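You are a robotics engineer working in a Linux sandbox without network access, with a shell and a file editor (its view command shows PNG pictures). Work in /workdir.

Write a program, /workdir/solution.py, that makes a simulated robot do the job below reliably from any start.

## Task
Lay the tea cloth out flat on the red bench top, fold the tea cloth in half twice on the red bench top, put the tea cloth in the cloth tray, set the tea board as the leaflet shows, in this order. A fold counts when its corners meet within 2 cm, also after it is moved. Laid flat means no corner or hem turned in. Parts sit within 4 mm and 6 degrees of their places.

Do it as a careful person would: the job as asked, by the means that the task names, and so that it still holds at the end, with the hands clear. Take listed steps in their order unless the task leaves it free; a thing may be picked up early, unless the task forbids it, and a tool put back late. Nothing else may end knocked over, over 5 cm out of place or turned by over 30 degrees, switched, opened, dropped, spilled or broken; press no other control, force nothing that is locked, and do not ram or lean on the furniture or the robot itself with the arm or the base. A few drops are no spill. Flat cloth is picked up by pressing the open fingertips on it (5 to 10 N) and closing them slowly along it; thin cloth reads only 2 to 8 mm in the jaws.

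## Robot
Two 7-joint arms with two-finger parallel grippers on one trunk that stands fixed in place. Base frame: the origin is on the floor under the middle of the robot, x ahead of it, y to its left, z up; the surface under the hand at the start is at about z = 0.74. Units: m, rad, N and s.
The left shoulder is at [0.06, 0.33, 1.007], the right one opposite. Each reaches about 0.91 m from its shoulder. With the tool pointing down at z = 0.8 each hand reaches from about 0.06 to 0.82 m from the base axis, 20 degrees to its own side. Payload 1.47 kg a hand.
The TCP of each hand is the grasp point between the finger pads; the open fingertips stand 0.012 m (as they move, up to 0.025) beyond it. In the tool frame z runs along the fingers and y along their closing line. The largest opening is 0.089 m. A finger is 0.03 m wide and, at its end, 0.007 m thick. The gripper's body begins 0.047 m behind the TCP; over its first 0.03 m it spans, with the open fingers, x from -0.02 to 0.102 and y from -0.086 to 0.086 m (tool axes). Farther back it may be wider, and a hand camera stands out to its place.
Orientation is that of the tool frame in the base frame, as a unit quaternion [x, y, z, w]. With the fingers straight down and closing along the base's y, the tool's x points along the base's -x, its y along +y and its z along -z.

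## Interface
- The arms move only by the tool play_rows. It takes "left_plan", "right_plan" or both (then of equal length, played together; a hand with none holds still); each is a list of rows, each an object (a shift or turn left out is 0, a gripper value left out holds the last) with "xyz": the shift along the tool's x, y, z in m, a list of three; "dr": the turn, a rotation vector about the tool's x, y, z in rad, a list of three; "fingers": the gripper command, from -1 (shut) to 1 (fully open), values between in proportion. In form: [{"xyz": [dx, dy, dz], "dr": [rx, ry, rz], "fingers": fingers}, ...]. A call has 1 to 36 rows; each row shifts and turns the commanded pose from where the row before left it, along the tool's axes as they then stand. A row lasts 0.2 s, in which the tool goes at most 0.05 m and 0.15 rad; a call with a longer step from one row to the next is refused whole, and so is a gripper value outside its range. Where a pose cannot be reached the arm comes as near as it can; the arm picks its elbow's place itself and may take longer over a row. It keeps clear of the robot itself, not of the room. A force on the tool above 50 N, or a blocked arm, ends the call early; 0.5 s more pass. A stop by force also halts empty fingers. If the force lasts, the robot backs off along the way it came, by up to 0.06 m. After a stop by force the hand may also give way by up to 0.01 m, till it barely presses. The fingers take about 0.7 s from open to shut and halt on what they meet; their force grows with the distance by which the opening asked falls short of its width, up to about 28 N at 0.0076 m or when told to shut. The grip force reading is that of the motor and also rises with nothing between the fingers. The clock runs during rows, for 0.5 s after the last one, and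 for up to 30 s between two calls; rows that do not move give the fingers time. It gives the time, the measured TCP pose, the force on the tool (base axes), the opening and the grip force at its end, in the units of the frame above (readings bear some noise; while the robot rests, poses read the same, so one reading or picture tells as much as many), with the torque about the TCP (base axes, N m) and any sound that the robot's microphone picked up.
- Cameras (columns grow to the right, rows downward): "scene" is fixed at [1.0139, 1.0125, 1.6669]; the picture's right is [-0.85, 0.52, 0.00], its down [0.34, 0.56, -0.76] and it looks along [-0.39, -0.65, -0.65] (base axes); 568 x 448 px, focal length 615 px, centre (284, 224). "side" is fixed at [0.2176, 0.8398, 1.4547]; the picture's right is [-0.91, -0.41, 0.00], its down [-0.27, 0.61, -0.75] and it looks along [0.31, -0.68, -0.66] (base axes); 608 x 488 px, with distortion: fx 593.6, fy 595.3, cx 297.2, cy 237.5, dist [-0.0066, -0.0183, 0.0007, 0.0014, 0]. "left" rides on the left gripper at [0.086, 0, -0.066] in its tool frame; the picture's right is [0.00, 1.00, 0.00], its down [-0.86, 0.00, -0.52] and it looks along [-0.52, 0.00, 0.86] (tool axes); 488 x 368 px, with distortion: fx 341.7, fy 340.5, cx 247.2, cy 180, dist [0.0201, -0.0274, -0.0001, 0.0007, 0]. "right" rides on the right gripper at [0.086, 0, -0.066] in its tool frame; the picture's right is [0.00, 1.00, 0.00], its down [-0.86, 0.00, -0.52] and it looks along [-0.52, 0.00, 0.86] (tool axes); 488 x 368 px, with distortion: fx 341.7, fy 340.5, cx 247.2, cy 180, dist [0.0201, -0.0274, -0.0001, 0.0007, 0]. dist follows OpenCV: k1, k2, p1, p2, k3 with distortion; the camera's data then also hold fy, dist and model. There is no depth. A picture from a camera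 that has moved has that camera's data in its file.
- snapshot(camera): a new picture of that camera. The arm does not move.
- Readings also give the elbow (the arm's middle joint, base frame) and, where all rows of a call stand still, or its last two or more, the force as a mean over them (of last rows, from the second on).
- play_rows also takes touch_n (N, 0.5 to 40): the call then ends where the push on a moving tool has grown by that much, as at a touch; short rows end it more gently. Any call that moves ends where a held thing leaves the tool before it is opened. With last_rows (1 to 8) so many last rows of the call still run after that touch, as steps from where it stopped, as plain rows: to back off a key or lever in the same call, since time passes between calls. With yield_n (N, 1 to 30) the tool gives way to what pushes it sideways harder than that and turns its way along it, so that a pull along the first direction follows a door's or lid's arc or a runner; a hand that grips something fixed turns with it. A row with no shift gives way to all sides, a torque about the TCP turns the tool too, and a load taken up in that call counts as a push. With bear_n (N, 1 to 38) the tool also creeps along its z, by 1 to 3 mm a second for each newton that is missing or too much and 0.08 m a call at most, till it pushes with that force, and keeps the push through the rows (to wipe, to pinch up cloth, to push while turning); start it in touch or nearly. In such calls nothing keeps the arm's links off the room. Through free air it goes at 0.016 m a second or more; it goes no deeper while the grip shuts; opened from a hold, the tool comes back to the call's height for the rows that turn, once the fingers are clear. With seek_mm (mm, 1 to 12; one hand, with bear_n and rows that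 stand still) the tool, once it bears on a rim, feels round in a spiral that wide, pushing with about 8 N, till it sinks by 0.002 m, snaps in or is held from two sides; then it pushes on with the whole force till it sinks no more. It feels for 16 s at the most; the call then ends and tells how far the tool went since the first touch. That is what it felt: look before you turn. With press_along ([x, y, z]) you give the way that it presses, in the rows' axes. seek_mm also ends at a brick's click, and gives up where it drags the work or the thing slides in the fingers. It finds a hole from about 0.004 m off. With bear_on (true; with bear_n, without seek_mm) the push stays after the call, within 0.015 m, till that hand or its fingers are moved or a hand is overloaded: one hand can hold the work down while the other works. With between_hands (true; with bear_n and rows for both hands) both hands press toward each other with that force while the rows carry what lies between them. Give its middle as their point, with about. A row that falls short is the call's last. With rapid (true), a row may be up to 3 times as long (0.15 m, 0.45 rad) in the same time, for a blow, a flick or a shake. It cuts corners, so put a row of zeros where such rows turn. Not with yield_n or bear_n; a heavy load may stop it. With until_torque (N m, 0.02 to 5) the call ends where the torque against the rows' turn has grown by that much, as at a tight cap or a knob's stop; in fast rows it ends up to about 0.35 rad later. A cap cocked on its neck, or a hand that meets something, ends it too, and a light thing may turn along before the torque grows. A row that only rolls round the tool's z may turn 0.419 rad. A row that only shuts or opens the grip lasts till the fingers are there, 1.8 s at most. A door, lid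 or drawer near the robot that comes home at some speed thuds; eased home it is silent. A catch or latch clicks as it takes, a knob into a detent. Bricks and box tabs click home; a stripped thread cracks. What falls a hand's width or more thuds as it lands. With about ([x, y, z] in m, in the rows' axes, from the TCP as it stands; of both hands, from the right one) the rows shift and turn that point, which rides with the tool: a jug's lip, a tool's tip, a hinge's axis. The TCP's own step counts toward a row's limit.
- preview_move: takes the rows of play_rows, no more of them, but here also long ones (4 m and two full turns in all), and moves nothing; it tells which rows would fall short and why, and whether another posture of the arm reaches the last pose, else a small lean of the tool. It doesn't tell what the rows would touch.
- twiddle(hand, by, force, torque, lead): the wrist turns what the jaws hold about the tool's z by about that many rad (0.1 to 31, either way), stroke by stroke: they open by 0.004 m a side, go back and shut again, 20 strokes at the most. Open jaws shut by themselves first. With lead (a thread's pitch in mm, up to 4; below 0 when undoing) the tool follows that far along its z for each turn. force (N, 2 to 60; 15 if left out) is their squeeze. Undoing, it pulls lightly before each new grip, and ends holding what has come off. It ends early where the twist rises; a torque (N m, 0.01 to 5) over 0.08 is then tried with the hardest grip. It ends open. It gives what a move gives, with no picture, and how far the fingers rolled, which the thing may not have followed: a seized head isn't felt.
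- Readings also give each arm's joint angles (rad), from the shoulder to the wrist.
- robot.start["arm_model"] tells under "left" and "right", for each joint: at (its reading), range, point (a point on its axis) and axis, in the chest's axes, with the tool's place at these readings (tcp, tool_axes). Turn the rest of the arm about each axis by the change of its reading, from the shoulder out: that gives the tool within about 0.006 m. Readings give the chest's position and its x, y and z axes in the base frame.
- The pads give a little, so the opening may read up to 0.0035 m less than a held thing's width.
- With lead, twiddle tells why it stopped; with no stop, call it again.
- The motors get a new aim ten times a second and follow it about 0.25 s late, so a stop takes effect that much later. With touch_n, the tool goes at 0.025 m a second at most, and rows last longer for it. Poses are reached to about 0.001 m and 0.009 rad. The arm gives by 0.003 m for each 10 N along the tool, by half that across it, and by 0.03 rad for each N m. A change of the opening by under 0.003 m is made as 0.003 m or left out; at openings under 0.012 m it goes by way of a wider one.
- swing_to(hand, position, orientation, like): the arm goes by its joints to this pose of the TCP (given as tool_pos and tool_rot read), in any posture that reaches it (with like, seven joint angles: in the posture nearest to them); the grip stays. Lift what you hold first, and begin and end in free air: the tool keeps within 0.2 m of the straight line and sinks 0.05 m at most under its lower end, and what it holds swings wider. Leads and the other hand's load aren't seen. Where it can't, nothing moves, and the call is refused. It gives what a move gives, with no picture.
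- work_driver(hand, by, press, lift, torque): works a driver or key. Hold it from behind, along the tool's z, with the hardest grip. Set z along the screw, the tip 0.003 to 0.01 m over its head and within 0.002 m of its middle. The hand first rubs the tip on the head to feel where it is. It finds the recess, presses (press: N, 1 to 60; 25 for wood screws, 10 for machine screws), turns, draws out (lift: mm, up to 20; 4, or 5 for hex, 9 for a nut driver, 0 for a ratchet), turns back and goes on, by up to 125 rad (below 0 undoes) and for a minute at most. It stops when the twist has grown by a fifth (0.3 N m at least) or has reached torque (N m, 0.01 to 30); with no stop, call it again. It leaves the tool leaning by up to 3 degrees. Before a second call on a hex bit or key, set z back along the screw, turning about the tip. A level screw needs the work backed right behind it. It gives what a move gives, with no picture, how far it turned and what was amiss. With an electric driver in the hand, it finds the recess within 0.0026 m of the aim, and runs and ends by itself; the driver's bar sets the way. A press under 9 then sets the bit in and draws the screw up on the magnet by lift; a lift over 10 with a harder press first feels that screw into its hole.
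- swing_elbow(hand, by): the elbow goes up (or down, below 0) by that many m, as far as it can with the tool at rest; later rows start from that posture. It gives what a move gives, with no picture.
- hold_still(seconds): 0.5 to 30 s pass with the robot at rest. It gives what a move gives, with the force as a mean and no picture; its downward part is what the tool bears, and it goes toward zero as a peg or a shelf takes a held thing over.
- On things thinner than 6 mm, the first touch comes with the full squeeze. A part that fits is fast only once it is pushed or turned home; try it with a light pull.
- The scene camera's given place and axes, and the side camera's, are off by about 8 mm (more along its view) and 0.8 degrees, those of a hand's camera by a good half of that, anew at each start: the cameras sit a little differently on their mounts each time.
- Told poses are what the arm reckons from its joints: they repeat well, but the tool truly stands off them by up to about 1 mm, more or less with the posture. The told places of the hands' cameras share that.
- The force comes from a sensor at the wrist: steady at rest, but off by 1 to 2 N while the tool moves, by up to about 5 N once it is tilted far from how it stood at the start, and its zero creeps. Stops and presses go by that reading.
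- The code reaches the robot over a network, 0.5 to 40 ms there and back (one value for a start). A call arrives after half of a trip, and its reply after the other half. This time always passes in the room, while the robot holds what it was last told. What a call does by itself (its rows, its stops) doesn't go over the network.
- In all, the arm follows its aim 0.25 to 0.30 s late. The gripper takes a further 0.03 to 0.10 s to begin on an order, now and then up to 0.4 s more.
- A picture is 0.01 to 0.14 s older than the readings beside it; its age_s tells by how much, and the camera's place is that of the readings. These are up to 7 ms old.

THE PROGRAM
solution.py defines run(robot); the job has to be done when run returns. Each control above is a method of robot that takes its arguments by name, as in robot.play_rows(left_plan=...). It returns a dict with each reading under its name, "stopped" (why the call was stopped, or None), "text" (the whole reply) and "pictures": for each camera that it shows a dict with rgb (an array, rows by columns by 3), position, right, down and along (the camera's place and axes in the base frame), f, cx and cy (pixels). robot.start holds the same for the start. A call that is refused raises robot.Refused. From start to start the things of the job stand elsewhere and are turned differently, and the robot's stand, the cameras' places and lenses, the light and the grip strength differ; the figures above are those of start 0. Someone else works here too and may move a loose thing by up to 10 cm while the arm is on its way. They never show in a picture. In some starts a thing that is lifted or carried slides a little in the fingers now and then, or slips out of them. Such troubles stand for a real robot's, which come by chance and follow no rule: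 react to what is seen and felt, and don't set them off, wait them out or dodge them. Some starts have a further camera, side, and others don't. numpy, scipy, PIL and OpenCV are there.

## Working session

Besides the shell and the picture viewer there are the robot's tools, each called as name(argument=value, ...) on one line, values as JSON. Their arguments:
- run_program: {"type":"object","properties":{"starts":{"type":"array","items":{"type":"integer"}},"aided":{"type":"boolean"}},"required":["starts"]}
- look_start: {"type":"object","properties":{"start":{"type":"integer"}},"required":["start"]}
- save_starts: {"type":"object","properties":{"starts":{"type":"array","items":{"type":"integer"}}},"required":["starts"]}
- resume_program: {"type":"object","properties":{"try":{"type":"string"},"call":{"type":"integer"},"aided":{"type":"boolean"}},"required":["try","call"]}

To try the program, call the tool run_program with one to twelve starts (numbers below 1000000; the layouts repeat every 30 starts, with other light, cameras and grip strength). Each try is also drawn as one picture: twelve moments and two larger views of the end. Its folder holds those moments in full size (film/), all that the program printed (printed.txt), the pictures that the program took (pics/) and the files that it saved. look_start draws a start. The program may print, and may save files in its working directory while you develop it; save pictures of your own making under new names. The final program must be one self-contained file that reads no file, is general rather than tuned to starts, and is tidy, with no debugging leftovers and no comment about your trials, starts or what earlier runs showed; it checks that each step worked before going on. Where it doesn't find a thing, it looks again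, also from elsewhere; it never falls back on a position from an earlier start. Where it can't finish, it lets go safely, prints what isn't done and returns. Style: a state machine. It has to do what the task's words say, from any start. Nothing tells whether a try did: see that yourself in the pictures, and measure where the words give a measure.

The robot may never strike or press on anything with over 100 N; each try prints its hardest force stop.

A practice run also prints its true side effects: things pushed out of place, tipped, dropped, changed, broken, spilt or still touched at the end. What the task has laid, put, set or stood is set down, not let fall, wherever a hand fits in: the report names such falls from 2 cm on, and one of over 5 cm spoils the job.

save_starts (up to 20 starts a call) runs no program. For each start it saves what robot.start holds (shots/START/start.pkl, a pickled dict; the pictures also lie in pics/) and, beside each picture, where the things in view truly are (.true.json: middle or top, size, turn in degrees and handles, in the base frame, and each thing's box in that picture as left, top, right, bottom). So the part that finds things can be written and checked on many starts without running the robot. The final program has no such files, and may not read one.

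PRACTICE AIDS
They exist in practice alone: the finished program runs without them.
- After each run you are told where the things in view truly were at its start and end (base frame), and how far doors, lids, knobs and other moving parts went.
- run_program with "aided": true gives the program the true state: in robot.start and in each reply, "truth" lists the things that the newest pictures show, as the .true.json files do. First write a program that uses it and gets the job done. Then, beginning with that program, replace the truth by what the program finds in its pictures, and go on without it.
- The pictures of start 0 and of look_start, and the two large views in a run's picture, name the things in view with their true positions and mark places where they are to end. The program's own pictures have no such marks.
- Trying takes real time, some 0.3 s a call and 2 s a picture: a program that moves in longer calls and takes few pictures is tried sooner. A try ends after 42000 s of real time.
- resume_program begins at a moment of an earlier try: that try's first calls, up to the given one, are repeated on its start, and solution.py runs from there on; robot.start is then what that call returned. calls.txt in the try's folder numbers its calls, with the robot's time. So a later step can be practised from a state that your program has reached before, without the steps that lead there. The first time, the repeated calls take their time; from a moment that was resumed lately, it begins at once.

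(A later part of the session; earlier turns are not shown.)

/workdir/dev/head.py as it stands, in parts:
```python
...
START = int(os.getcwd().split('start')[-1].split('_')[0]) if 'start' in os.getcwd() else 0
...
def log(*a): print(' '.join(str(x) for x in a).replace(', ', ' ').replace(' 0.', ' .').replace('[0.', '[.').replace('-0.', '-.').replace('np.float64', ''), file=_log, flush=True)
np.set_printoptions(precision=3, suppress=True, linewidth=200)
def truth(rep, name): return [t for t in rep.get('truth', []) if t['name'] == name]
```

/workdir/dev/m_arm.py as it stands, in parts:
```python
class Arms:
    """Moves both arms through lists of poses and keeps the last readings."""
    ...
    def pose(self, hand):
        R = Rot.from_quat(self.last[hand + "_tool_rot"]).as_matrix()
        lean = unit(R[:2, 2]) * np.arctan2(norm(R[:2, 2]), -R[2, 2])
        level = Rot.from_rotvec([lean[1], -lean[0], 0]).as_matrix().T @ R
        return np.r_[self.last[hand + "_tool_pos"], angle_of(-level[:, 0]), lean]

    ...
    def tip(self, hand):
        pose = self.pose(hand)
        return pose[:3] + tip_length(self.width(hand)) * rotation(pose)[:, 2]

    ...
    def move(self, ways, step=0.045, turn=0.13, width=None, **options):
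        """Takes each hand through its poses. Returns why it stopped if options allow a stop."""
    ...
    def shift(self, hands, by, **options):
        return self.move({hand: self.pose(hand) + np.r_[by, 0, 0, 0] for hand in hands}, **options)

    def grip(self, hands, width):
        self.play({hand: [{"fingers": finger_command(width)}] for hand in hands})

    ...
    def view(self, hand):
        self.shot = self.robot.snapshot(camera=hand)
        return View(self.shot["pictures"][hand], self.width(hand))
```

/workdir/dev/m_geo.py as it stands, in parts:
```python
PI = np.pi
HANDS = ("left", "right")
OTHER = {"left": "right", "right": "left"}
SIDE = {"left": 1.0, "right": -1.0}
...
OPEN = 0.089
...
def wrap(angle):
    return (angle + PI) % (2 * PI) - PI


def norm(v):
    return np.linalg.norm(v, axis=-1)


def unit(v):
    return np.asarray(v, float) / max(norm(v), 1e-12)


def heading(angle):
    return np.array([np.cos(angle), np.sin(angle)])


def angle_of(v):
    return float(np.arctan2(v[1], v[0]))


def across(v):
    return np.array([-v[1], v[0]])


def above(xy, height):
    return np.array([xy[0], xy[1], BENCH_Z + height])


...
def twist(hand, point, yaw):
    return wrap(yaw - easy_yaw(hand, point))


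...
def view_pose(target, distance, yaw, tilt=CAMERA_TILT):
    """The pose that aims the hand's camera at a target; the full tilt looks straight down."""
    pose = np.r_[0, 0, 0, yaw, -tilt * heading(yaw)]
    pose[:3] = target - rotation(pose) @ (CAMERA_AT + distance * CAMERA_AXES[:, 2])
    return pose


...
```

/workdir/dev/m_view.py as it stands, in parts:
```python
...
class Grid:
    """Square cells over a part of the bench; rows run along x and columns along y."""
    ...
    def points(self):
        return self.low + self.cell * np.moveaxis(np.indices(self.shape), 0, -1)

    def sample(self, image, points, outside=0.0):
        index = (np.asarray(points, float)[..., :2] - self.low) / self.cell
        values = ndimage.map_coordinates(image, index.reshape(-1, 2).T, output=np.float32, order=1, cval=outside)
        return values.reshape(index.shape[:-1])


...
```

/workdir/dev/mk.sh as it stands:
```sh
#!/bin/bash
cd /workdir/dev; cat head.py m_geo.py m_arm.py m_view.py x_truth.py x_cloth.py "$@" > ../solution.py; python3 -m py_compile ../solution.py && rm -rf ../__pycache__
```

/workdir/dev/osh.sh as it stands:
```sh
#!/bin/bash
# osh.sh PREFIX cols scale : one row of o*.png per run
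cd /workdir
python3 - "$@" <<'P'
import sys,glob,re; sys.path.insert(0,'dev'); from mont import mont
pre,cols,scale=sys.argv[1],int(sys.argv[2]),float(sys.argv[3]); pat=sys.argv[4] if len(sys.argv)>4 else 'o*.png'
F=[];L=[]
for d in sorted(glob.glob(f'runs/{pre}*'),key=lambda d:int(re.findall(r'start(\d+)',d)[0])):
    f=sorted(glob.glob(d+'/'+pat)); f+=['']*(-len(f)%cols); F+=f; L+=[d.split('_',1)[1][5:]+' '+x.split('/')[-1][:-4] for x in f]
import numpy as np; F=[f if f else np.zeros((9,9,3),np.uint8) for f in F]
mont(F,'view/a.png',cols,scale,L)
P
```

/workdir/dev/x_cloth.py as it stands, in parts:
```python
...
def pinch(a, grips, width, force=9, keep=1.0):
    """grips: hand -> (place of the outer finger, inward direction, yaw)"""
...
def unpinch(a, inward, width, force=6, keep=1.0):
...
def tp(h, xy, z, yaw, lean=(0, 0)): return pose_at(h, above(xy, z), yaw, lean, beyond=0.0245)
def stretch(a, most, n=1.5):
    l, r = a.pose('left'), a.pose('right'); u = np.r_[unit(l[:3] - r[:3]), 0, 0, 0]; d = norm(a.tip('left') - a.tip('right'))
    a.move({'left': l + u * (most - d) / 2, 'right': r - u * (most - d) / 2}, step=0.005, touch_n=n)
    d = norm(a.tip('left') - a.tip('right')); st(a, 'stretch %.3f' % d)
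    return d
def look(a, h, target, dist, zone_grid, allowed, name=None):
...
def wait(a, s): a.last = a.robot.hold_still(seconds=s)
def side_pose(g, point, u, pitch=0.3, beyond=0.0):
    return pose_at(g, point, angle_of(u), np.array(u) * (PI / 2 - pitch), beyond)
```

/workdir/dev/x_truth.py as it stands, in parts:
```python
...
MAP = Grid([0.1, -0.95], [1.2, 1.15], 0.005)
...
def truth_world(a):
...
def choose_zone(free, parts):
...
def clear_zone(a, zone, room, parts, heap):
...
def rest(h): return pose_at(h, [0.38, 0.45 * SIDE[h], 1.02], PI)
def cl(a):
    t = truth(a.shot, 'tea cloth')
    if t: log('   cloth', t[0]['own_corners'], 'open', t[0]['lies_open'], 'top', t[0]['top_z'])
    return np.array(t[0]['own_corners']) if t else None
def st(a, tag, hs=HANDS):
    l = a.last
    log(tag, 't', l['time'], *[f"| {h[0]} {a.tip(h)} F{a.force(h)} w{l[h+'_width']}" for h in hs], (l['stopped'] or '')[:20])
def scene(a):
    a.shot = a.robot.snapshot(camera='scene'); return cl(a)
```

```bash
cd /workdir; for d in runs/013_*; do echo == $d; grep -v -E "^(leaflet|move|   w)" $d/log.txt | cut -c1-230; done; dev/osh.sh 013 6 0.65
```

```text
== runs/013_start14
zone [.49 .  ] .21
ridge t 18.9 | l [.586 .044 .761] F[.16 .   1.68] w0.0053 
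    q [.567 .389 .143 .813 -.052 1.881 1.95] [-.173 -.508 .162 2.19 .572 1.346 1.74]
   cloth [[.462 -.066 .982] [.516 .001 1.053] [.503 -.072 1.127] [.529 .037 1.06]] open .13 top 1.207
L .20691208971686703 dists [.219 .138 .096 .14 ]
   cloth [[.457 -.058 .868] [.515 .006 .94] [.503 -.069 1.012] [.528 .04 .949]] open .13 top 1.095
    q [.543 .246 .138 1.353 -.038 1.546 1.948] [.106 .065 -.042 2.642 1.777 1.152 .445]
   cloth [[.458 -.058 .868] [.514 .006 .94] [.503 -.069 1.012] [.528 .04 .948]] open .13 top 1.095
air t 36.1 | l [.491 .001 1.076] F[ .12  .14 -.23] w0.0037 | r [ .464 -.036  .873] F[-.03 -.78  .2 ] w0.0021 
   cloth [[.488 -.103 1.164] [.504 .036 1.008] [.523 -.003 1.103] [.504 .089 .999]] open .14 top 1.186
both t 38.6 | l [.489 .077 1.14 ] F[ .1 -.3  . ] w0.0037 | r [ .489 -.078  1.14 ] F[ .1 -.3 -.2] w0.0021 
    q [.11 -.497 -.044 2.197 .457 1.285 1.847] [.457 .41 .351 .791 -.154 1.902 1.995]
   cloth [[.492 -.014 1.222] [.476 .033 .977] [.464 .069 .842] [.463 .046 .966]] open .14 top 1.226
L .34831901736553494 dists [.035 .216 .356 .231]
   cloth [[.49 -.015 1.25] [.477 .035 1.005] [.462 .07 .871] [.463 .047 .994]] open .13 top 1.254
    q [.429 .072 -.407 2.634 1.749 1.19 .463] [.449 .363 .351 .792 -.145 1.866 1.993]
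   cloth [[.49 -.015 1.25] [.477 .034 1.005] [.463 .07 .871] [.463 .047 .994]] open .14 top 1.253
air t 54.3 | l [.469 .047 .876] F[ .3  -.37  .3 ] w0.0012 | r [.49  .    1.218] F[ .34 -.1   .04] w0.0021 
   cloth [[.49 -.155 1.164] [.489 .004 .963] [.49 .152 1.157] [.502 .038 .98]] open .24 top 1.192
both t 57.7 | l [.49  .131 1.14 ] F[.1 .2 .4] w0.0012 | r [ .491 -.13   1.14 ] F[ .2 -.2 -.2] w0.0021 
    q [.637 .391 .037 .801 -.017 1.89 -1.194] [-.054 -.506 .086 2.311 .555 1.218 1.735]
turn 0 r [.017 .037 .007 .026] az [.125 1.279 2.913 1.231] z [-.351 -.232  .024 -.206] d [.352 .235 .024 .208]
turn 1 r [.015 .039 .006 .029] az [.236 1.327 3.01  1.266] z [-.352 -.233  .024 -.205] d [.353 .237 .024 .208]
turn 2 r [.013 .038 .006 .031] az [ .277  1.372 -3.03   1.334] z [-.352 -.232  .024 -.205] d [.353 .236 .024 .208]
turn 3 r [.013 .037 .006 .03 ] az [ .252  1.401 -3.029  1.348] z [-.352 -.232  .024 -.206] d [.353 .235 .024 .209]
turn 4 r [.012 .035 .008 .03 ] az [ .334  1.467 -2.902  1.37 ] z [-.352 -.232  .023 -.206] d [.352 .234 .025 .208]
turn 5 r [.012 .033 .007 .028] az [ .198  1.545 -2.969  1.386] z [-.351 -.231  .023 -.205] d [.351 .234 .024 .207]
   cloth [[.484 -.011 .839] [.515 -.022 .959] [.493 .006 1.213] [.508 -.022 .985]] open .09 top 1.237
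== runs/013_start18
zone [ .535 -.035] .155
ridge t 21.9 | l [ .65  -.115  .756] F[.04 .2  1.26] w0.0048 
    q [.562 .417 .162 .831 -.079 1.679 1.957] [-.175 -.351 .098 2.068 .536 1.333 1.684]
   cloth [[.528 -.127 1.024] [.58 -.041 1.084] [.544 -.089 1.15] [.549 .012 1.031]] open .14 top 1.211
L .16511111601843265 dists [.189 .115 .068 .165]
   cloth [[.528 -.119 .864] [.575 -.034 .926] [.542 -.086 .991] [.551 .007 .882]] open .13 top 1.057
    q [.553 .463 .15 1.162 -.07 1.518 1.96] [-.066 .251 -.059 2.402 1.588 1.237 .517]
   cloth [[.527 -.118 .863] [.575 -.035 .926] [.542 -.086 .991] [.551 .007 .882]] open .13 top 1.056
air t 40.5 | l [ .535 -.035  1.035] F[-.02  .02 -.21] w0.0044 | r [ .535 -.096  .869] F[.18 .33 .28] w0.0019 
   cloth [[.535 -.112 1.149] [.561 .004 1.028] [.561 -.033 1.12] [.55 .022 .976]] open .15 top 1.179
both t 43.1 | l [.534 .026 1.14 ] F[-.1  .   . ] w0.0044 | r [ .535 -.095  1.139] F[ .6  .1 -.5] w0.0015 
    q [.119 -.34 .016 2.08 .489 1.218 1.876] [.417 .405 .236 .803 -.098 1.831 1.869]
   cloth [[.537 -.047 1.207] [.494 -.033 .947] [.561 .04 .835] [.543 -.032 .975]] open .11 top 1.226
L .35596974053014585 dists [.02  .247 .365 .216]
   cloth [[.535 -.047 1.24] [.493 -.027 .98] [.569 .035 .87] [.538 -.035 1.008]] open .12 top 1.26
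    q [.234 .333 -.134 2.258 1.777 1.138 .574] [.412 .339 .236 .827 -.094 1.775 1.869]
   cloth [[.535 -.047 1.24] [.495 -.028 .979] [.568 .037 .87] [.54 -.034 1.008]] open .11 top 1.26
air t 58.5 | l [.575 .012 .876] F[-.44 -.08  .26] w0.0015 | r [ .535 -.034  1.225] F[ .02  .34 -.33] w0.0015 
   cloth [[.535 -.185 1.15] [.549 -.004 .95] [.536 .12 1.156] [.531 -.016 .975]] open .24 top 1.19
both t 61.9 | l [.536 .099 1.14 ] F[ .  -.4  .1] w0.0015 | r [ .535 -.168  1.141] F[.1 .5 . ] w0.0015 
    q [.513 .44 .258 .798 -.12 1.7 -1.154] [-.065 -.346 .017 2.175 .518 1.225 1.667]
turn 0 r [.07  .082 .009 .037] az [ .844 -.183  2.547 -2.357] z [-.351 -.237  .023 -.204] d [.358 .251 .025 .207]
turn 1 r [.058 .079 .006 .045] az [ 1.036 -.019  2.492 -2.121] z [-.355 -.241  .024 -.207] d [.36  .254 .025 .212]
turn 2 r [.06  .08  .003 .045] az [ 1.177  .154  2.953 -1.946] z [-.355 -.242  .025 -.211] d [.36  .255 .025 .216]
turn 3 r [.063 .08  .004 .044] az [ 1.19   .161 -2.579 -1.968] z [-.353 -.24   .025 -.211] d [.359 .253 .025 .216]
turn 4 r [.06  .081 .007 .046] az [ 1.109  .129 -2.497 -1.871] z [-.351 -.237  .024 -.209] d [.356 .251 .025 .214]
turn 5 r [.052 .079 .01  .054] az [ 1.263  .257 -2.568 -1.658] z [-.347 -.233  .023 -.205] d [.351 .246 .025 .212]
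   cloth [[.564 -.079 .843] [.503 -.107 .957] [.536 -.025 1.213] [.496 .002 .985]] open .11 top 1.234
== runs/013_start54
zone [.49  .055] .21
ridge t 18.9 | l [.573 .091 .759] F[.08 .14 .88] w0.0044 
    q [.475 .312 .145 .902 -.049 1.927 1.855] [-.136 -.497 .265 2.182 .607 1.281 1.854]
   cloth [[.423 .018 1.091] [.447 -.028 1.09] [.464 -.012 1.162] [.503 .111 1.101]] open .17 top 1.206
L .10112203161369937 dists [.126 .138 .077 .107]
   cloth [[.424 .017 .871] [.449 -.029 .87] [.465 -.011 .942] [.502 .111 .88]] open .17 top .986
    q [.438 .115 .138 1.822 -.016 1.199 1.855] [.15 .049 .017 2.658 1.874 1.107 .436]
   cloth [[.423 .017 .871] [.448 -.03 .87] [.465 -.011 .941] [.502 .11 .88]] open .17 top .986
air t 36.7 | l [.49  .055 .97 ] F[-.23  .53 -.59] w0.0044 | r [ .456 -.006  .875] F[ 2.79 -2.8  -1.97] w0.0044 
   cloth [[.476 -.003 1.131] [.492 -.027 1.158] [.503 .031 1.168] [.469 .146 1.031]] open .15 top 1.179
both t 39.4 | l [.49  .115 1.141] F[ .2  .4 -.6] w0.0044 | r [ .491 -.004  1.14 ] F[ .7 -.5 -.4] w0.0044 
    q [.058 -.496 -.136 2.187 .431 1.346 1.724] [.525 .415 .358 .822 -.161 1.761 2.07]
   cloth [[.479 .048 1.176] [.491 .04 1.215] [.486 .115 .968] [.446 .119 .945]] open .09 top 1.222
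L .2451475457896587 dists [.019 .029 .23  .257]
   cloth [[.478 .047 1.103] [.494 .043 1.141] [.486 .113 .889] [.441 .114 .868]] open .08 top 1.146
    q [.37 .03 -.511 2.693 1.597 1.25 .445] [.539 .489 .34 .901 -.166 1.773 2.08]
   cloth [[.478 .047 1.103] [.494 .043 1.141] [.483 .102 .888] [.432 .106 .868]] open .08 top 1.146
air t 54.9 | l [.448 .091 .873] F[-.3   .84 -1.26] w0.0024 | r [.49  .055 1.115] F[-.09 -.14  .04] w0.0044 
   cloth [[.476 -.035 1.128] [.491 -.06 1.157] [.547 .139 .987] [.491 .161 1.15]] open .18 top 1.189
both t 57.5 | l [.491 .147 1.14 ] F[-.1  .3 -.1] w0.002 | r [ .491 -.037  1.14 ] F[ .7 -1.  -.1] w0.0044 
    q [.511 .325 .093 .885 -.035 1.937 -1.185] [-.012 -.487 .192 2.297 .586 1.152 1.84]
turn 0 r [.027 .065 .064 .01 ] az [-1.635  .807 -.521 -3.135] z [-.206 -.326 -.216  .015] d [.208 .333 .226 .018]
turn 1 r [.025 .064 .064 .01 ] az [-1.642  .802 -.505 -3.022] z [-.207 -.326 -.217  .015] d [.208 .332 .226 .018]
turn 2 r [.025 .063 .066 .01 ] az [-1.635  .754 -.527 -3.022] z [-.207 -.326 -.215  .015] d [.209 .332 .225 .018]
turn 3 r [.025 .062 .064 .01 ] az [-1.824  .732 -.537 -3.003] z [-.207 -.326 -.215  .016] d [.209 .332 .225 .018]
turn 4 r [.023 .062 .062 .01 ] az [-1.867  .705 -.509 -3.075] z [-.208 -.327 -.217  .015] d [.209 .333 .226 .018]
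turn 5 r [.022 .063 .061 .01 ] az [-1.904  .685 -.506 -3.099] z [-.207 -.326 -.217  .015] d [.208 .332 .225 .018]
   cloth [[.477 .072 .983] [.496 -.008 .864] [.436 .027 .973] [.495 .063 1.205]] open .14 top 1.235
== runs/013_start8
zone [ .48  -.025] .21
ridge t 14.1 | l [.49  .02  .759] F[.23 .51 1.61] w0.004 
    q [.534 .389 .283 .827 -.117 1.85 2.019] [-.218 -.538 .127 2.208 .571 1.395 1.688]
   cloth [[.489 -.021 1.017] [.475 -.082 1.126] [.491 -.067 1.149] [.508 .029 1.075]] open .12 top 1.21
L .17264207840239165 dists [.173 .086 .06  .13 ]
   cloth [[.488 -.014 .87] [.474 -.08 .977] [.49 -.065 1.0] [.502 .029 .93]] open .13 top 1.064
    q [.478 .26 .269 1.436 -.07 1.454 2.019] [.115 .15 .08 2.519 1.878 1.075 .463]
   cloth [[.489 -.012 .87] [.474 -.08 .977] [.49 -.065 1.0] [.502 .028 .93]] open .12 top 1.064
air t 33.2 | l [ .48  -.025  1.043] F[ .18  .02 -.38] w0.004 | r [.494 .008 .875] F[ .06 -.57  .4 ] w0.0014 
   cloth [[.48 -.112 1.154] [.547 -.038 1.141] [.515 -.01 1.133] [.478 .055 1.006]] open .18 top 1.188
both t 35.9 | l [.48  .039 1.14 ] F[-.3  .  -.1] w0.004 | r [ .48  -.091  1.14 ] F[.3 .1 .1] w0.0014 
    q [.052 -.532 .054 2.225 .513 1.272 1.864] [.407 .374 .37 .834 -.141 1.951 1.972]
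   cloth [[.483 -.037 1.212] [.502 -.05 .978] [.452 .016 .845] [.494 -.042 .996]] open .11 top 1.238
L .34542992830596275 dists [.025 .215 .349 .196]
   cloth [[.483 -.038 1.237] [.497 -.053 1.004] [.453 .018 .87] [.493 -.052 1.021]] open .11 top 1.263
    q [.419 .059 -.216 2.641 1.906 1.096 .442] [.414 .36 .368 .784 -.148 1.951 1.963]
   cloth [[.483 -.038 1.237] [.497 -.053 1.004] [.453 .016 .87] [.493 -.052 1.021]] open .11 top 1.263
air t 52.1 | l [ .46  -.003  .875] F[-.55 -.2  -.01] w0.0014 | r [ .48  -.025  1.215] F[ .19 -.52  .39] w0.0014 
   cloth [[.481 -.175 1.154] [.479 -.007 .973] [.48 .122 1.152] [.475 -.04 .974]] open .21 top 1.192
both t 55.4 | l [.48  .104 1.14 ] F[-.3  .1 -.3] w0.0014 | r [ .481 -.154  1.14 ] F[ .  -.3  .2] w0.0014 
    q [.564 .382 .237 .834 -.101 1.843 -1.157] [-.105 -.539 .065 2.325 .538 1.264 1.681]
turn 0 r [.06  .036 .008 .049] az [-.834  2.732  2.9   -.977] z [-.343 -.203  .019 -.229] d [.348 .206 .02  .234]
turn 1 r [.062 .033 .006 .052] az [-.742  2.863  3.084 -.885] z [-.346 -.205  .019 -.231] d [.352 .208 .02  .237]
turn 2 r [.071 .033 .006 .063] az [-.566 -2.836  3.054 -.716] z [-.348 -.208  .018 -.233] d [.355 .21  .019 .241]
turn 3 r [.08  .042 .005 .07 ] az [-.345 -2.457 -2.957 -.572] z [-.347 -.205  .019 -.231] d [.356 .21  .019 .242]
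turn 4 r [.078 .046 .006 .069] az [-.335 -2.485 -2.899 -.604] z [-.347 -.203  .018 -.231] d [.356 .208 .019 .241]
turn 5 r [.08  .046 .006 .069] az [-.31  -2.499 -2.894 -.633] z [-.347 -.203  .018 -.231] d [.356 .208 .019 .241]
   cloth [[.412 -.066 .843] [.484 .021 .987] [.483 -.02 1.208] [.413 -.04 .959]] open .11 top 1.233
```

View /workdir/view/a.png

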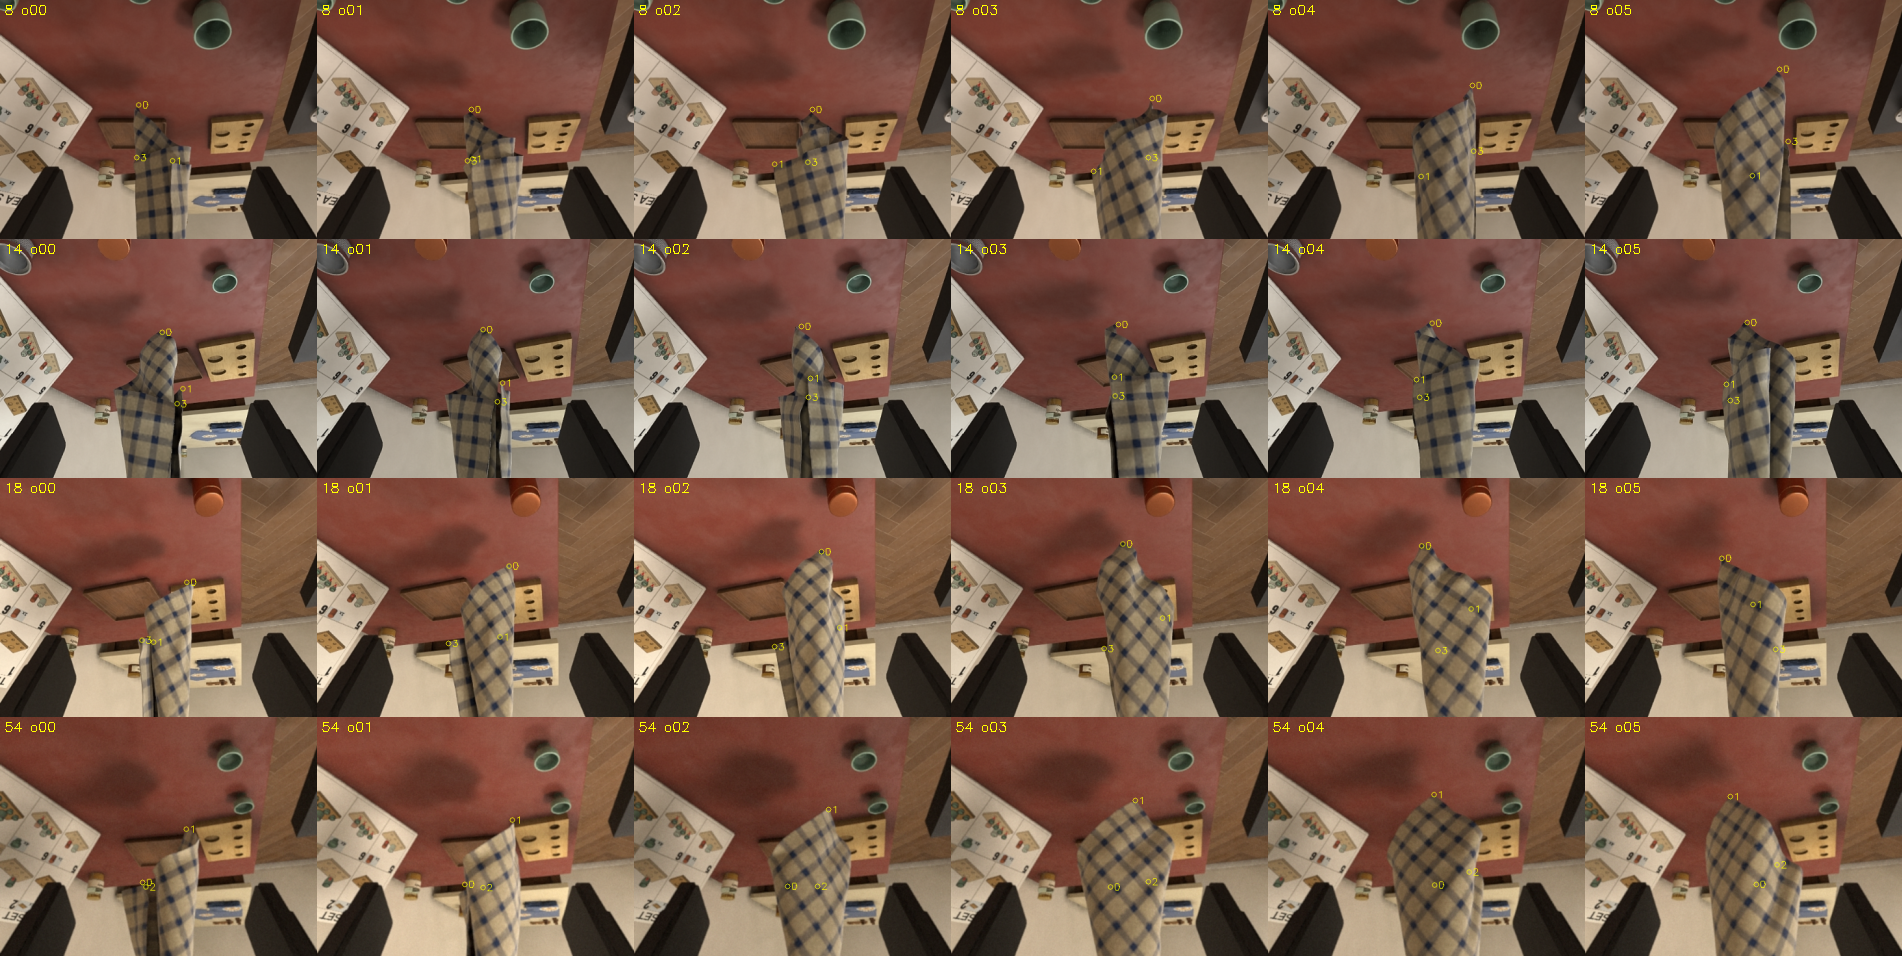

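```bash
cd /workdir
cat >> dev/x_cloth.py <<'E'
def outline(mask, grid):
    c = max(cv2.findContours(mask.astype(np.uint8), cv2.RETR_EXTERNAL, cv2.CHAIN_APPROX_NONE)[0], key=len)[:, 0, ::-1].astype(float)
    c = grid.low + grid.cell * ndimage.gaussian_filter1d(c, 1.5, axis=0, mode='wrap')
    c = np.vstack([c, c[:1]]); s = np.r_[0, np.cumsum(norm(np.diff(c, axis=0)))]; t = np.arange(0, s[-1], 0.002)
    c = np.c_[np.interp(t, s, c[:, 0]), np.interp(t, s, c[:, 1])]
    return c if np.sum(c[:, 0] * np.roll(c[:, 1], -1) - c[:, 1] * np.roll(c[:, 0], -1)) > 0 else c[::-1]
def edges_at(c, i):
    """for both ways round from point i: direction, inward normal, straight length"""
    out = []
    for way in (1, -1):
        pts = c[(i + way * np.arange(0, 160)) % len(c)]; n = 10
        for k in range(12, 160):
            if abs((pts[3:k] - pts[3]) @ across(unit(pts[k] - pts[3]))).max() > 0.0035 + 0.02 * k * 0.002: break
            n = k
        e = unit(pts[min(n, 35)] - pts[3]); out.append((e, way * across(e), n * 0.002))
    return out
def pick_yaw(g, p, e, turn):
    def cost(y): return max(abs(twist(g, p, y)), abs(twist(g, p, y + turn)), 2.0) + 0.3 * heading(y + turn)[1] * SIDE[g]
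    return min((angle_of(e) + PI / 2, angle_of(e) - PI / 2), key=cost)
def get_corner(a, zone, heap):
    h = 'left'
    p = heap + 0.02 * heading(START * 1.3)
    a.move({h: [tp(h, p, z, PI) for z in (0.12, 0.075)]}, width=0.04)
    a.move({h: tp(h, p, 0.02, PI)}, step=0.005, touch_n=2)
    a.grip([h], 0); st(a, 'ridge', [h])
    a.move({h: tp(h, p, 0.38, PI)})
    for cycle in range(4):
        g = OTHER[h]; s = SIDE[g]
        u = heading(-s * (PI / 2 - 0.3)); yaw = angle_of(-u)
        hang = lambda z, yaw=yaw: tp(h, zone, z, yaw)
        a.move({h: hang(0.42), g: view_pose(above(zone, 0.15), 0.38, angle_of(u), -0.3)}); wait(a, 1.0)
        a.view(g); C = cl(a); L = a.tip(h)[2] - C[:, 2].min(); log('L', L, 'dists', norm(C - a.tip(h)))
        if L > 0.32: return h
        a.move({h: hang(L + 0.13)}); wait(a, 1.0)
        a.view(g); C = cl(a); c = C[np.argmin(C[:, 2])] + [0, 0, 0.01]
        u3 = np.r_[u, 0]
        a.move({g: [side_pose(g, c - 0.14 * u3, u), side_pose(g, c - 0.06 * u3, u)]}, width=0.07)
        a.move({g: side_pose(g, c, u, beyond=0.008)}, step=0.02)
        a.grip([g], 0); st(a, 'air')
        if a.width(g) < 0.0005: a.shift([g], -0.14 * u3, width=OPEN); continue
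        span = max(0.75 * L, 0.10)
        a.move({k: tp(k, zone + [0, SIDE[k] * span / 2], 0.40, -SIDE[k] * PI / 2, [0, -SIDE[k] * 0.45]) for k in HANDS}, step=0.03)
        a.grip([h], OPEN); a.shift([h], [0, SIDE[h] * 0.15, 0.03])
        h = g
    return h
E
cat > dev/e9.py <<'E'
def go(robot):
    a = Arms(robot)
    W, free, room, parts = truth_world(a)
    zone, half = choose_zone(free, parts); half = min(half, 0.21)
    heap = np.array(truth(W, 'tea cloth')[0]['centre'][:2])
    clear_zone(a, zone, room, parts, heap)
    G = Grid(zone - 0.3, zone + 0.3, 0.0015)
    allowed = MAP.sample(room, G.points()) > 0.004
    for k, p in parts: allowed &= norm(G.points() - p) > 0.05
    h = get_corner(a, zone, heap); g = OTHER[h]
    near = zone[0] - half + 0.03
    end = np.array([near, zone[1] + SIDE[h] * 0.15]); u = unit([1, -SIDE[h] * 0.55]); yaw = -SIDE[h] * PI / 2
    a.move({h: tp(h, end + u * 0.42, 0.39, yaw), g: rest(g)})
    a.move({h: [tp(h, end + u * 0.05, 0.04, yaw), tp(h, end, 0.015, yaw)]}, step=0.03)
    for cycle in range(2):
        for attempt in range(2):
            mask, C = look(a, g, zone + [-0.02, -SIDE[h] * 0.03], 0.5, G, allowed)
            c = outline(mask, G); i = np.argmax(c @ u); tip = c[i]; E = edges_at(c, i); A = a.tip(h)[:2]
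            log('tip', tip, 'r', norm(tip - A), 'edges', [(round(angle_of(e), 2), l) for e, n, l in E], 'angle', np.degrees(np.arccos(E[0][0] @ E[1][0])))
            e, n, l = max(E, key=lambda x: x[2]) if cycle == 0 else max(E, key=lambda x: x[0] @ unit(A - tip))
            width = 0.07 if cycle == 0 else 0.055 + 0.02 * attempt
            p = tip + e * (0.008 + (np.clip(l - 0.085, 0, 0.03) if cycle == 0 else 0)) + n * 0.014
            turn = wrap(PI / 2 - angle_of(SIDE[g] * (p + e * width - A)))
            y = pick_yaw(g, p, e, turn)
            if pinch(a, {g: (p, e, y)}, width): break
            a.grip([g], OPEN)
        else: return
        span = min(norm(a.tip('left') - a.tip('right')), 0.3) - 0.02
        yaws = {h: -SIDE[h] * PI / 2, g: y + turn}
        leans = {k: [0, -SIDE[k] * 0.2] for k in HANDS}
        far = near + 0.30
        def both(x, z, s): return {k: tp(k, [x, zone[1] + SIDE[k] * s / 2], z, yaws[k], leans[k]) for k in HANDS}
        span = max(span, 0.15)
        a.move({k: [tp(k, a.tip(k), 0.2, a.pose(k)[3]), both(far, 0.32, span)[k]] for k in HANDS}, step=0.035)
        span = stretch(a, 0.42) - 0.006
        a.move(both(far, 0.30, span)); scene(a)
        a.move({k: [both(near + 0.05, 0.04, span)[k], both(near + 0.01, 0.015, span)[k]] for k in HANDS}, step=0.03)
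        if cycle == 0:
            a.grip([g], 0.05); rel = [g]
        else:
            a.move({g: tp(g, a.tip(g), 0.012, yaws[g])})
            unpinch(a, {g: heading(angle_of(e) + turn)}, width); a.grip([h], 0.03); rel = HANDS
        a.move({k: [a.pose(k) + [0, 0, 0.1, 0, 0, 0], rest(k)] for k in rel})
        u = np.array([1.0, 0])
    look(a, 'right', zone - [0.03, 0], 0.55, G, allowed)
E
dev/mk.sh e9.py
```

```text
(no output)
```

run_program(starts=[8,14,18,54,58,20], aided=true)

```text
start 8: the program ran to its end; ended at 139 s after 71 calls; force stops 0; side effects: none; picture: runs/014_start8/film.png
truly, at the start (base frame, m): tea cloth middle [0.501, 0.036, 0.759], its own corners [[0.471, 0.122, 0.746], [0.45, 0.027, 0.741], [0.454, -0.044, 0.741], [0.579, 0.053, 0.741]], 21% lying open; red bench top top [0.625, 0.03, 0.74], turned -90.0 degrees; tray top [0.669, 0.295, 0.745], turned -107.0 degrees; tea board middle [0.349, 0.399, 0.751], turned -97.0 degrees; brewing pot middle [0.374, -0.094, 0.771], turned 120.0 degrees; leaf caddy middle [0.332, -0.394, 0.772], turned 180.0 degrees; tasting cup middle [0.463, -0.182, 0.759], turned -103.0 degrees; tasting cup middle [0.66, -0.232, 0.759], turned 76.0 degrees; tasting cup middle [0.59, -0.337, 0.759], turned 146.0 degrees; tasting cup middle [0.279, -0.298, 0.759], turned 82.0 degrees; tea strainer middle [0.574, -0.449, 0.762], turned 20.0 degrees; pot lid middle [0.448, -0.303, 0.755], turned -93.0 degrees; cloth tray middle [0.669, 0.295, 0.749], turned -107.0 degrees; leaflet middle [0.841, -0.09, 0.873], turned -84.0 degrees
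truly, at the end (base frame, m): tea cloth middle [0.366, -0.001, 0.748], its own corners [[0.302, -0.102, 0.742], [0.458, 0.006, 0.741], [0.524, 0.105, 0.741], [0.33, 0.108, 0.743]], 54% lying open; red bench top top [0.625, 0.03, 0.74], turned -90.0 degrees; tray top [0.669, 0.295, 0.745], turned -107.0 degrees; tea board middle [0.349, 0.399, 0.751], turned -97.0 degrees; brewing pot middle [0.411, -0.376, 0.771], turned 132.0 degrees; leaf caddy middle [0.332, -0.394, 0.772], turned 180.0 degrees; tasting cup middle [0.365, -0.29, 0.759], turned -115.0 degrees; tasting cup middle [0.66, -0.29, 0.759], turned 72.0 degrees; tasting cup middle [0.59, -0.337, 0.759], turned 146.0 degrees; tasting cup middle [0.279, -0.298, 0.759], turned 82.0 degrees; tea strainer middle [0.574, -0.449, 0.762], turned 20.0 degrees; pot lid middle [0.448, -0.303, 0.755], turned -93.0 degrees; cloth tray middle [0.669, 0.295, 0.749], turned -107.0 degrees

start 14: the program ran to its end; ended at 26 s after 14 calls; force stops 0; side effects: none; picture: runs/014_start14/film.png
truly, at the start (base frame, m): tea cloth middle [0.569, 0.057, 0.759], its own corners [[0.524, 0.139, 0.746], [0.523, 0.045, 0.741], [0.541, -0.043, 0.741], [0.64, 0.071, 0.742]], 22% lying open; red bench top top [0.675, 0.08, 0.74], turned -90.0 degrees; tray top [0.577, 0.357, 0.745], turned -85.0 degrees; tea board middle [0.371, 0.356, 0.751], turned -89.0 degrees; brewing pot middle [0.425, -0.395, 0.771], turned 86.0 degrees; leaf caddy middle [0.507, -0.144, 0.772], turned 62.0 degrees; tasting cup middle [0.363, -0.001, 0.759], turned 176.0 degrees; tasting cup middle [0.504, -0.27, 0.759], turned -63.0 degrees; tasting cup middle [0.403, -0.206, 0.759], turned -165.0 degrees; tasting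 cup middle [0.58, -0.346, 0.759], turned -46.0 degrees; tea strainer middle [0.677, -0.164, 0.762], turned 114.0 degrees; pot lid middle [0.378, -0.302, 0.755], turned 66.0 degrees; cloth tray middle [0.577, 0.357, 0.749], turned -85.0 degrees
truly, at the end (base frame, m): tea cloth middle [0.569, 0.057, 0.759], its own corners [[0.524, 0.139, 0.746], [0.523, 0.045, 0.741], [0.541, -0.043, 0.741], [0.64, 0.071, 0.742]], 22% lying open; red bench top top [0.675, 0.08, 0.74], turned -90.0 degrees; tray top [0.577, 0.357, 0.745], turned -85.0 degrees; tea board middle [0.371, 0.356, 0.751], turned -89.0 degrees; brewing pot middle [0.425, -0.395, 0.771], turned 86.0 degrees; leaf caddy middle [0.507, -0.144, 0.772], turned 62.0 degrees; tasting cup middle [0.363, -0.001, 0.759], turned 176.0 degrees; tasting cup middle [0.504, -0.27, 0.759], turned -63.0 degrees; tasting cup middle [0.497, -0.349, 0.759], turned -142.0 degrees; tasting cup middle [0.58, -0.346, 0.759], turned -46.0 degrees; tea strainer middle [0.68, -0.181, 0.762], turned 118.0 degrees; pot lid middle [0.378, -0.302, 0.755], turned 66.0 degrees; leaflet middle [0.883, -0.037, 0.873], turned -102.0 degrees; lid middle [0.945, -0.46, 0.805], turned -90.0 degrees; wafer tin middle [0.945, -0.46, 0.775], turned -90.0 degrees; cloth tray middle [0.577, 0.357, 0.749], turned -85.0 degrees

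start 18: the program ran to its end; ended at 148 s after 70 calls; force stops 0; side effects: none; picture: runs/014_start18/film.png
truly, at the start (base frame, m): tea cloth middle [0.653, -0.095, 0.758], its own corners [[0.606, -0.007, 0.745], [0.605, -0.104, 0.741], [0.617, -0.183, 0.741], [0.734, -0.077, 0.741]], 24% lying open; red bench top top [0.775, -0.12, 0.74], turned -90.0 degrees; tray top [0.72, 0.224, 0.745], turned -90.0 degrees; tea board middle [0.502, 0.312, 0.751], turned -92.0 degrees; brewing pot middle [0.762, -0.308, 0.771], turned -55.0 degrees; leaf caddy middle [0.434, -0.11, 0.772], turned -61.0 degrees; tasting cup middle [0.676, -0.392, 0.759], turned -34.0 degrees; tasting cup middle [0.453, -0.191, 0.759], turned -135.0 degrees; tasting cup middle [0.584, -0.52, 0.759], turned -33.0 degrees; tasting cup middle [0.528, -0.336, 0.759], turned 133.0 degrees; tea strainer middle [0.451, -0.302, 0.762], turned -5.0 degrees; pot lid middle [0.66, -0.287, 0.755], turned 129.0 degrees; cloth tray middle [0.72, 0.224, 0.749], turned -90.0 degrees
truly, at the end (base frame, m): tea cloth middle [0.443, 0.043, 0.747], its own corners [[0.436, -0.134, 0.742], [0.416, 0.148, 0.745], [0.609, 0.133, 0.759], [0.449, 0.122, 0.746]], 36% lying open; red bench top top [0.775, -0.12, 0.74], turned -90.0 degrees; tray top [0.72, 0.224, 0.745], turned -90.0 degrees; tea board middle [0.502, 0.312, 0.751], turned -92.0 degrees; brewing pot middle [0.762, -0.308, 0.771], turned -55.0 degrees; leaf caddy middle [0.596, -0.38, 0.772], turned -97.0 degrees; tasting cup middle [0.676, -0.392, 0.759], turned -34.0 degrees; tasting cup middle [0.455, -0.384, 0.759], turned -148.0 degrees; tasting cup middle [0.584, -0.52, 0.759], turned -33.0 degrees; tasting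 cup middle [0.528, -0.336, 0.759], turned 133.0 degrees; tea strainer middle [0.451, -0.302, 0.762], turned -5.0 degrees; pot lid middle [0.66, -0.287, 0.755], turned 129.0 degrees

start 54: the program ran to its end; ended at 159 s after 81 calls; force stops 0; side effects: none; picture: runs/014_start54/film.png
truly, at the start (base frame, m): tea cloth middle [0.564, 0.074, 0.756], its own corners [[0.572, 0.166, 0.745], [0.509, 0.107, 0.742], [0.489, 0.039, 0.751], [0.618, 0.04, 0.741]], 25% lying open; red bench top top [0.675, 0.08, 0.74], turned -90.0 degrees; tray top [0.604, 0.427, 0.745], turned -98.0 degrees; tea board middle [0.38, 0.402, 0.751], turned -89.0 degrees; brewing pot middle [0.358, -0.353, 0.771], turned -105.0 degrees; leaf caddy middle [0.76, -0.22, 0.772], turned 23.0 degrees; tasting cup middle [0.332, 0.196, 0.759], turned 97.0 degrees; tasting cup middle [0.605, -0.215, 0.759], turned 14.0 degrees; tasting cup middle [0.357, 0.045, 0.759], turned -95.0 degrees; tasting cup middle [0.635, -0.443, 0.759], turned -17.0 degrees; tea strainer middle [0.478, -0.196, 0.762], turned -110.0 degrees; pot lid middle [0.369, -0.26, 0.755], turned 165.0 degrees; cloth tray middle [0.604, 0.427, 0.749], turned -98.0 degrees
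truly, at the end (base frame, m): tea cloth middle [0.383, 0.072, 0.742], its own corners [[0.508, -0.084, 0.741], [0.298, -0.066, 0.744], [0.337, 0.16, 0.747], [0.528, 0.209, 0.741]], 83% lying open; red bench top top [0.675, 0.08, 0.74], turned -90.0 degrees; tray top [0.604, 0.427, 0.745], turned -98.0 degrees; tea board middle [0.38, 0.402, 0.751], turned -89.0 degrees; brewing pot middle [0.358, -0.353, 0.771], turned -105.0 degrees; leaf caddy middle [0.76, -0.22, 0.772], turned 23.0 degrees; tasting cup middle [0.331, 0.581, 0.759], turned 166.0 degrees; tasting cup middle [0.605, -0.215, 0.759], turned 14.0 degrees; tasting cup middle [0.448, -0.275, 0.759], turned -123.0 degrees; tasting cup middle [0.635, -0.443, 0.759], turned -17.0 degrees; tea strainer middle [0.478, -0.196, 0.762], turned -110.0 degrees; pot lid middle [0.369, -0.26, 0.755], turned 165.0 degrees; cloth tray middle [0.604, 0.427, 0.749], turned -98.0 degrees

start 58: the program ran to its end; ended at 221 s after 110 calls; force stops 0; side effects: none; picture: runs/014_start58/film.png
truly, at the start (base frame, m): tea cloth middle [0.562, 0.1, 0.757], its own corners [[0.577, 0.195, 0.743], [0.512, 0.129, 0.741], [0.49, 0.04, 0.741], [0.669, 0.096, 0.741]], 25% lying open; red bench top top [0.675, 0.08, 0.74], turned -90.0 degrees; tray top [0.703, 0.423, 0.745], turned -68.0 degrees; tea board middle [0.369, 0.37, 0.751], turned -89.0 degrees; brewing pot middle [0.55, -0.251, 0.771], turned 57.0 degrees; leaf caddy middle [0.358, 0.108, 0.772], turned 148.0 degrees; tasting cup middle [0.349, -0.052, 0.759], turned 163.0 degrees; tasting cup middle [0.37, -0.362, 0.759], turned 101.0 degrees; tasting cup middle [0.463, -0.113, 0.759], turned -127.0 degrees; tasting cup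 middle [0.65, -0.141, 0.759], turned -133.0 degrees; tea strainer middle [0.453, -0.296, 0.762], turned -172.0 degrees; pot lid middle [0.394, -0.203, 0.755], turned -98.0 degrees
truly, at the end (base frame, m): tea cloth middle [0.389, 0.025, 0.746], its own corners [[0.49, 0.011, 0.741], [0.26, -0.073, 0.771], [0.341, 0.15, 0.743], [0.538, 0.142, 0.741]], 59% lying open; red bench top top [0.675, 0.08, 0.74], turned -90.0 degrees; tray top [0.703, 0.423, 0.745], turned -68.0 degrees; tea board middle [0.369, 0.37, 0.751], turned -89.0 degrees; brewing pot middle [0.55, -0.251, 0.771], turned 57.0 degrees; leaf caddy middle [0.502, 0.278, 0.772], turned -175.0 degrees; tasting cup middle [0.45, -0.38, 0.759], turned 153.0 degrees; tasting cup middle [0.37, -0.362, 0.759], turned 101.0 degrees; tasting cup middle [0.53, -0.329, 0.759], turned 134.0 degrees; tasting cup middle [0.651, -0.265, 0.759], turned -143.0 degrees; tea strainer middle [0.453, -0.296, 0.762], turned -172.0 degrees; pot lid middle [0.376, -0.265, 0.755], turned -97.0 degrees; cloth tray middle [0.703, 0.423, 0.749], turned -68.0 degrees

start 20: the program ran to its end; ended at 56 s after 29 calls; force stops 0; side effects: none; picture: runs/014_start20/film.png
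truly, at the start (base frame, m): tea cloth middle [0.641, 0.176, 0.757], its own corners [[0.642, 0.268, 0.746], [0.588, 0.207, 0.741], [0.57, 0.106, 0.741], [0.739, 0.162, 0.766]], 24% lying open; red bench top top [0.725, 0.23, 0.74], turned -90.0 degrees; tray top [0.697, 0.589, 0.745], turned -70.0 degrees; tea board middle [0.444, 0.588, 0.751], turned -83.0 degrees; brewing pot middle [0.42, 0.313, 0.771], turned 59.0 degrees; leaf caddy middle [0.471, 0.052, 0.772], turned -155.0 degrees; tasting cup middle [0.694, -0.193, 0.759], turned -142.0 degrees; tasting cup middle [0.533, -0.132, 0.759], turned 151.0 degrees; tasting cup middle [0.658, -0.095, 0.759], turned -123.0 degrees; tasting cup middle [0.407, -0.154, 0.759], turned 165.0 degrees; tea strainer middle [0.537, -0.232, 0.762], turned -131.0 degrees; pot lid middle [0.444, -0.252, 0.755], turned 149.0 degrees
truly, at the end (base frame, m): tea cloth middle [0.641, 0.176, 0.757], its own corners [[0.642, 0.268, 0.746], [0.588, 0.207, 0.741], [0.57, 0.106, 0.741], [0.739, 0.162, 0.766]], 24% lying open; red bench top top [0.725, 0.23, 0.74], turned -90.0 degrees; tray top [0.697, 0.589, 0.745], turned -70.0 degrees; tea board middle [0.444, 0.588, 0.751], turned -83.0 degrees; brewing pot middle [0.42, 0.313, 0.771], turned 59.0 degrees; leaf caddy middle [0.476, 0.07, 0.772], turned -153.0 degrees; tasting cup middle [0.695, -0.246, 0.759], turned -147.0 degrees; tasting cup middle [0.615, -0.251, 0.759], turned 137.0 degrees; tasting cup middle [0.661, -0.321, 0.759], turned 146.0 degrees; tasting cup middle [0.384, -0.31, 0.759], turned 147.0 degrees; tea strainer middle [0.537, -0.232, 0.762], turned -131.0 degrees; pot lid middle [0.444, -0.252, 0.755], turned 149.0 degrees; leaflet middle [0.824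, 0.185, 0.873], turned -79.0 degrees; lid middle [0.995, -0.31, 0.805], turned -90.0 degrees; wafer tin middle [0.995, -0.31, 0.775], turned -90.0 degrees
```

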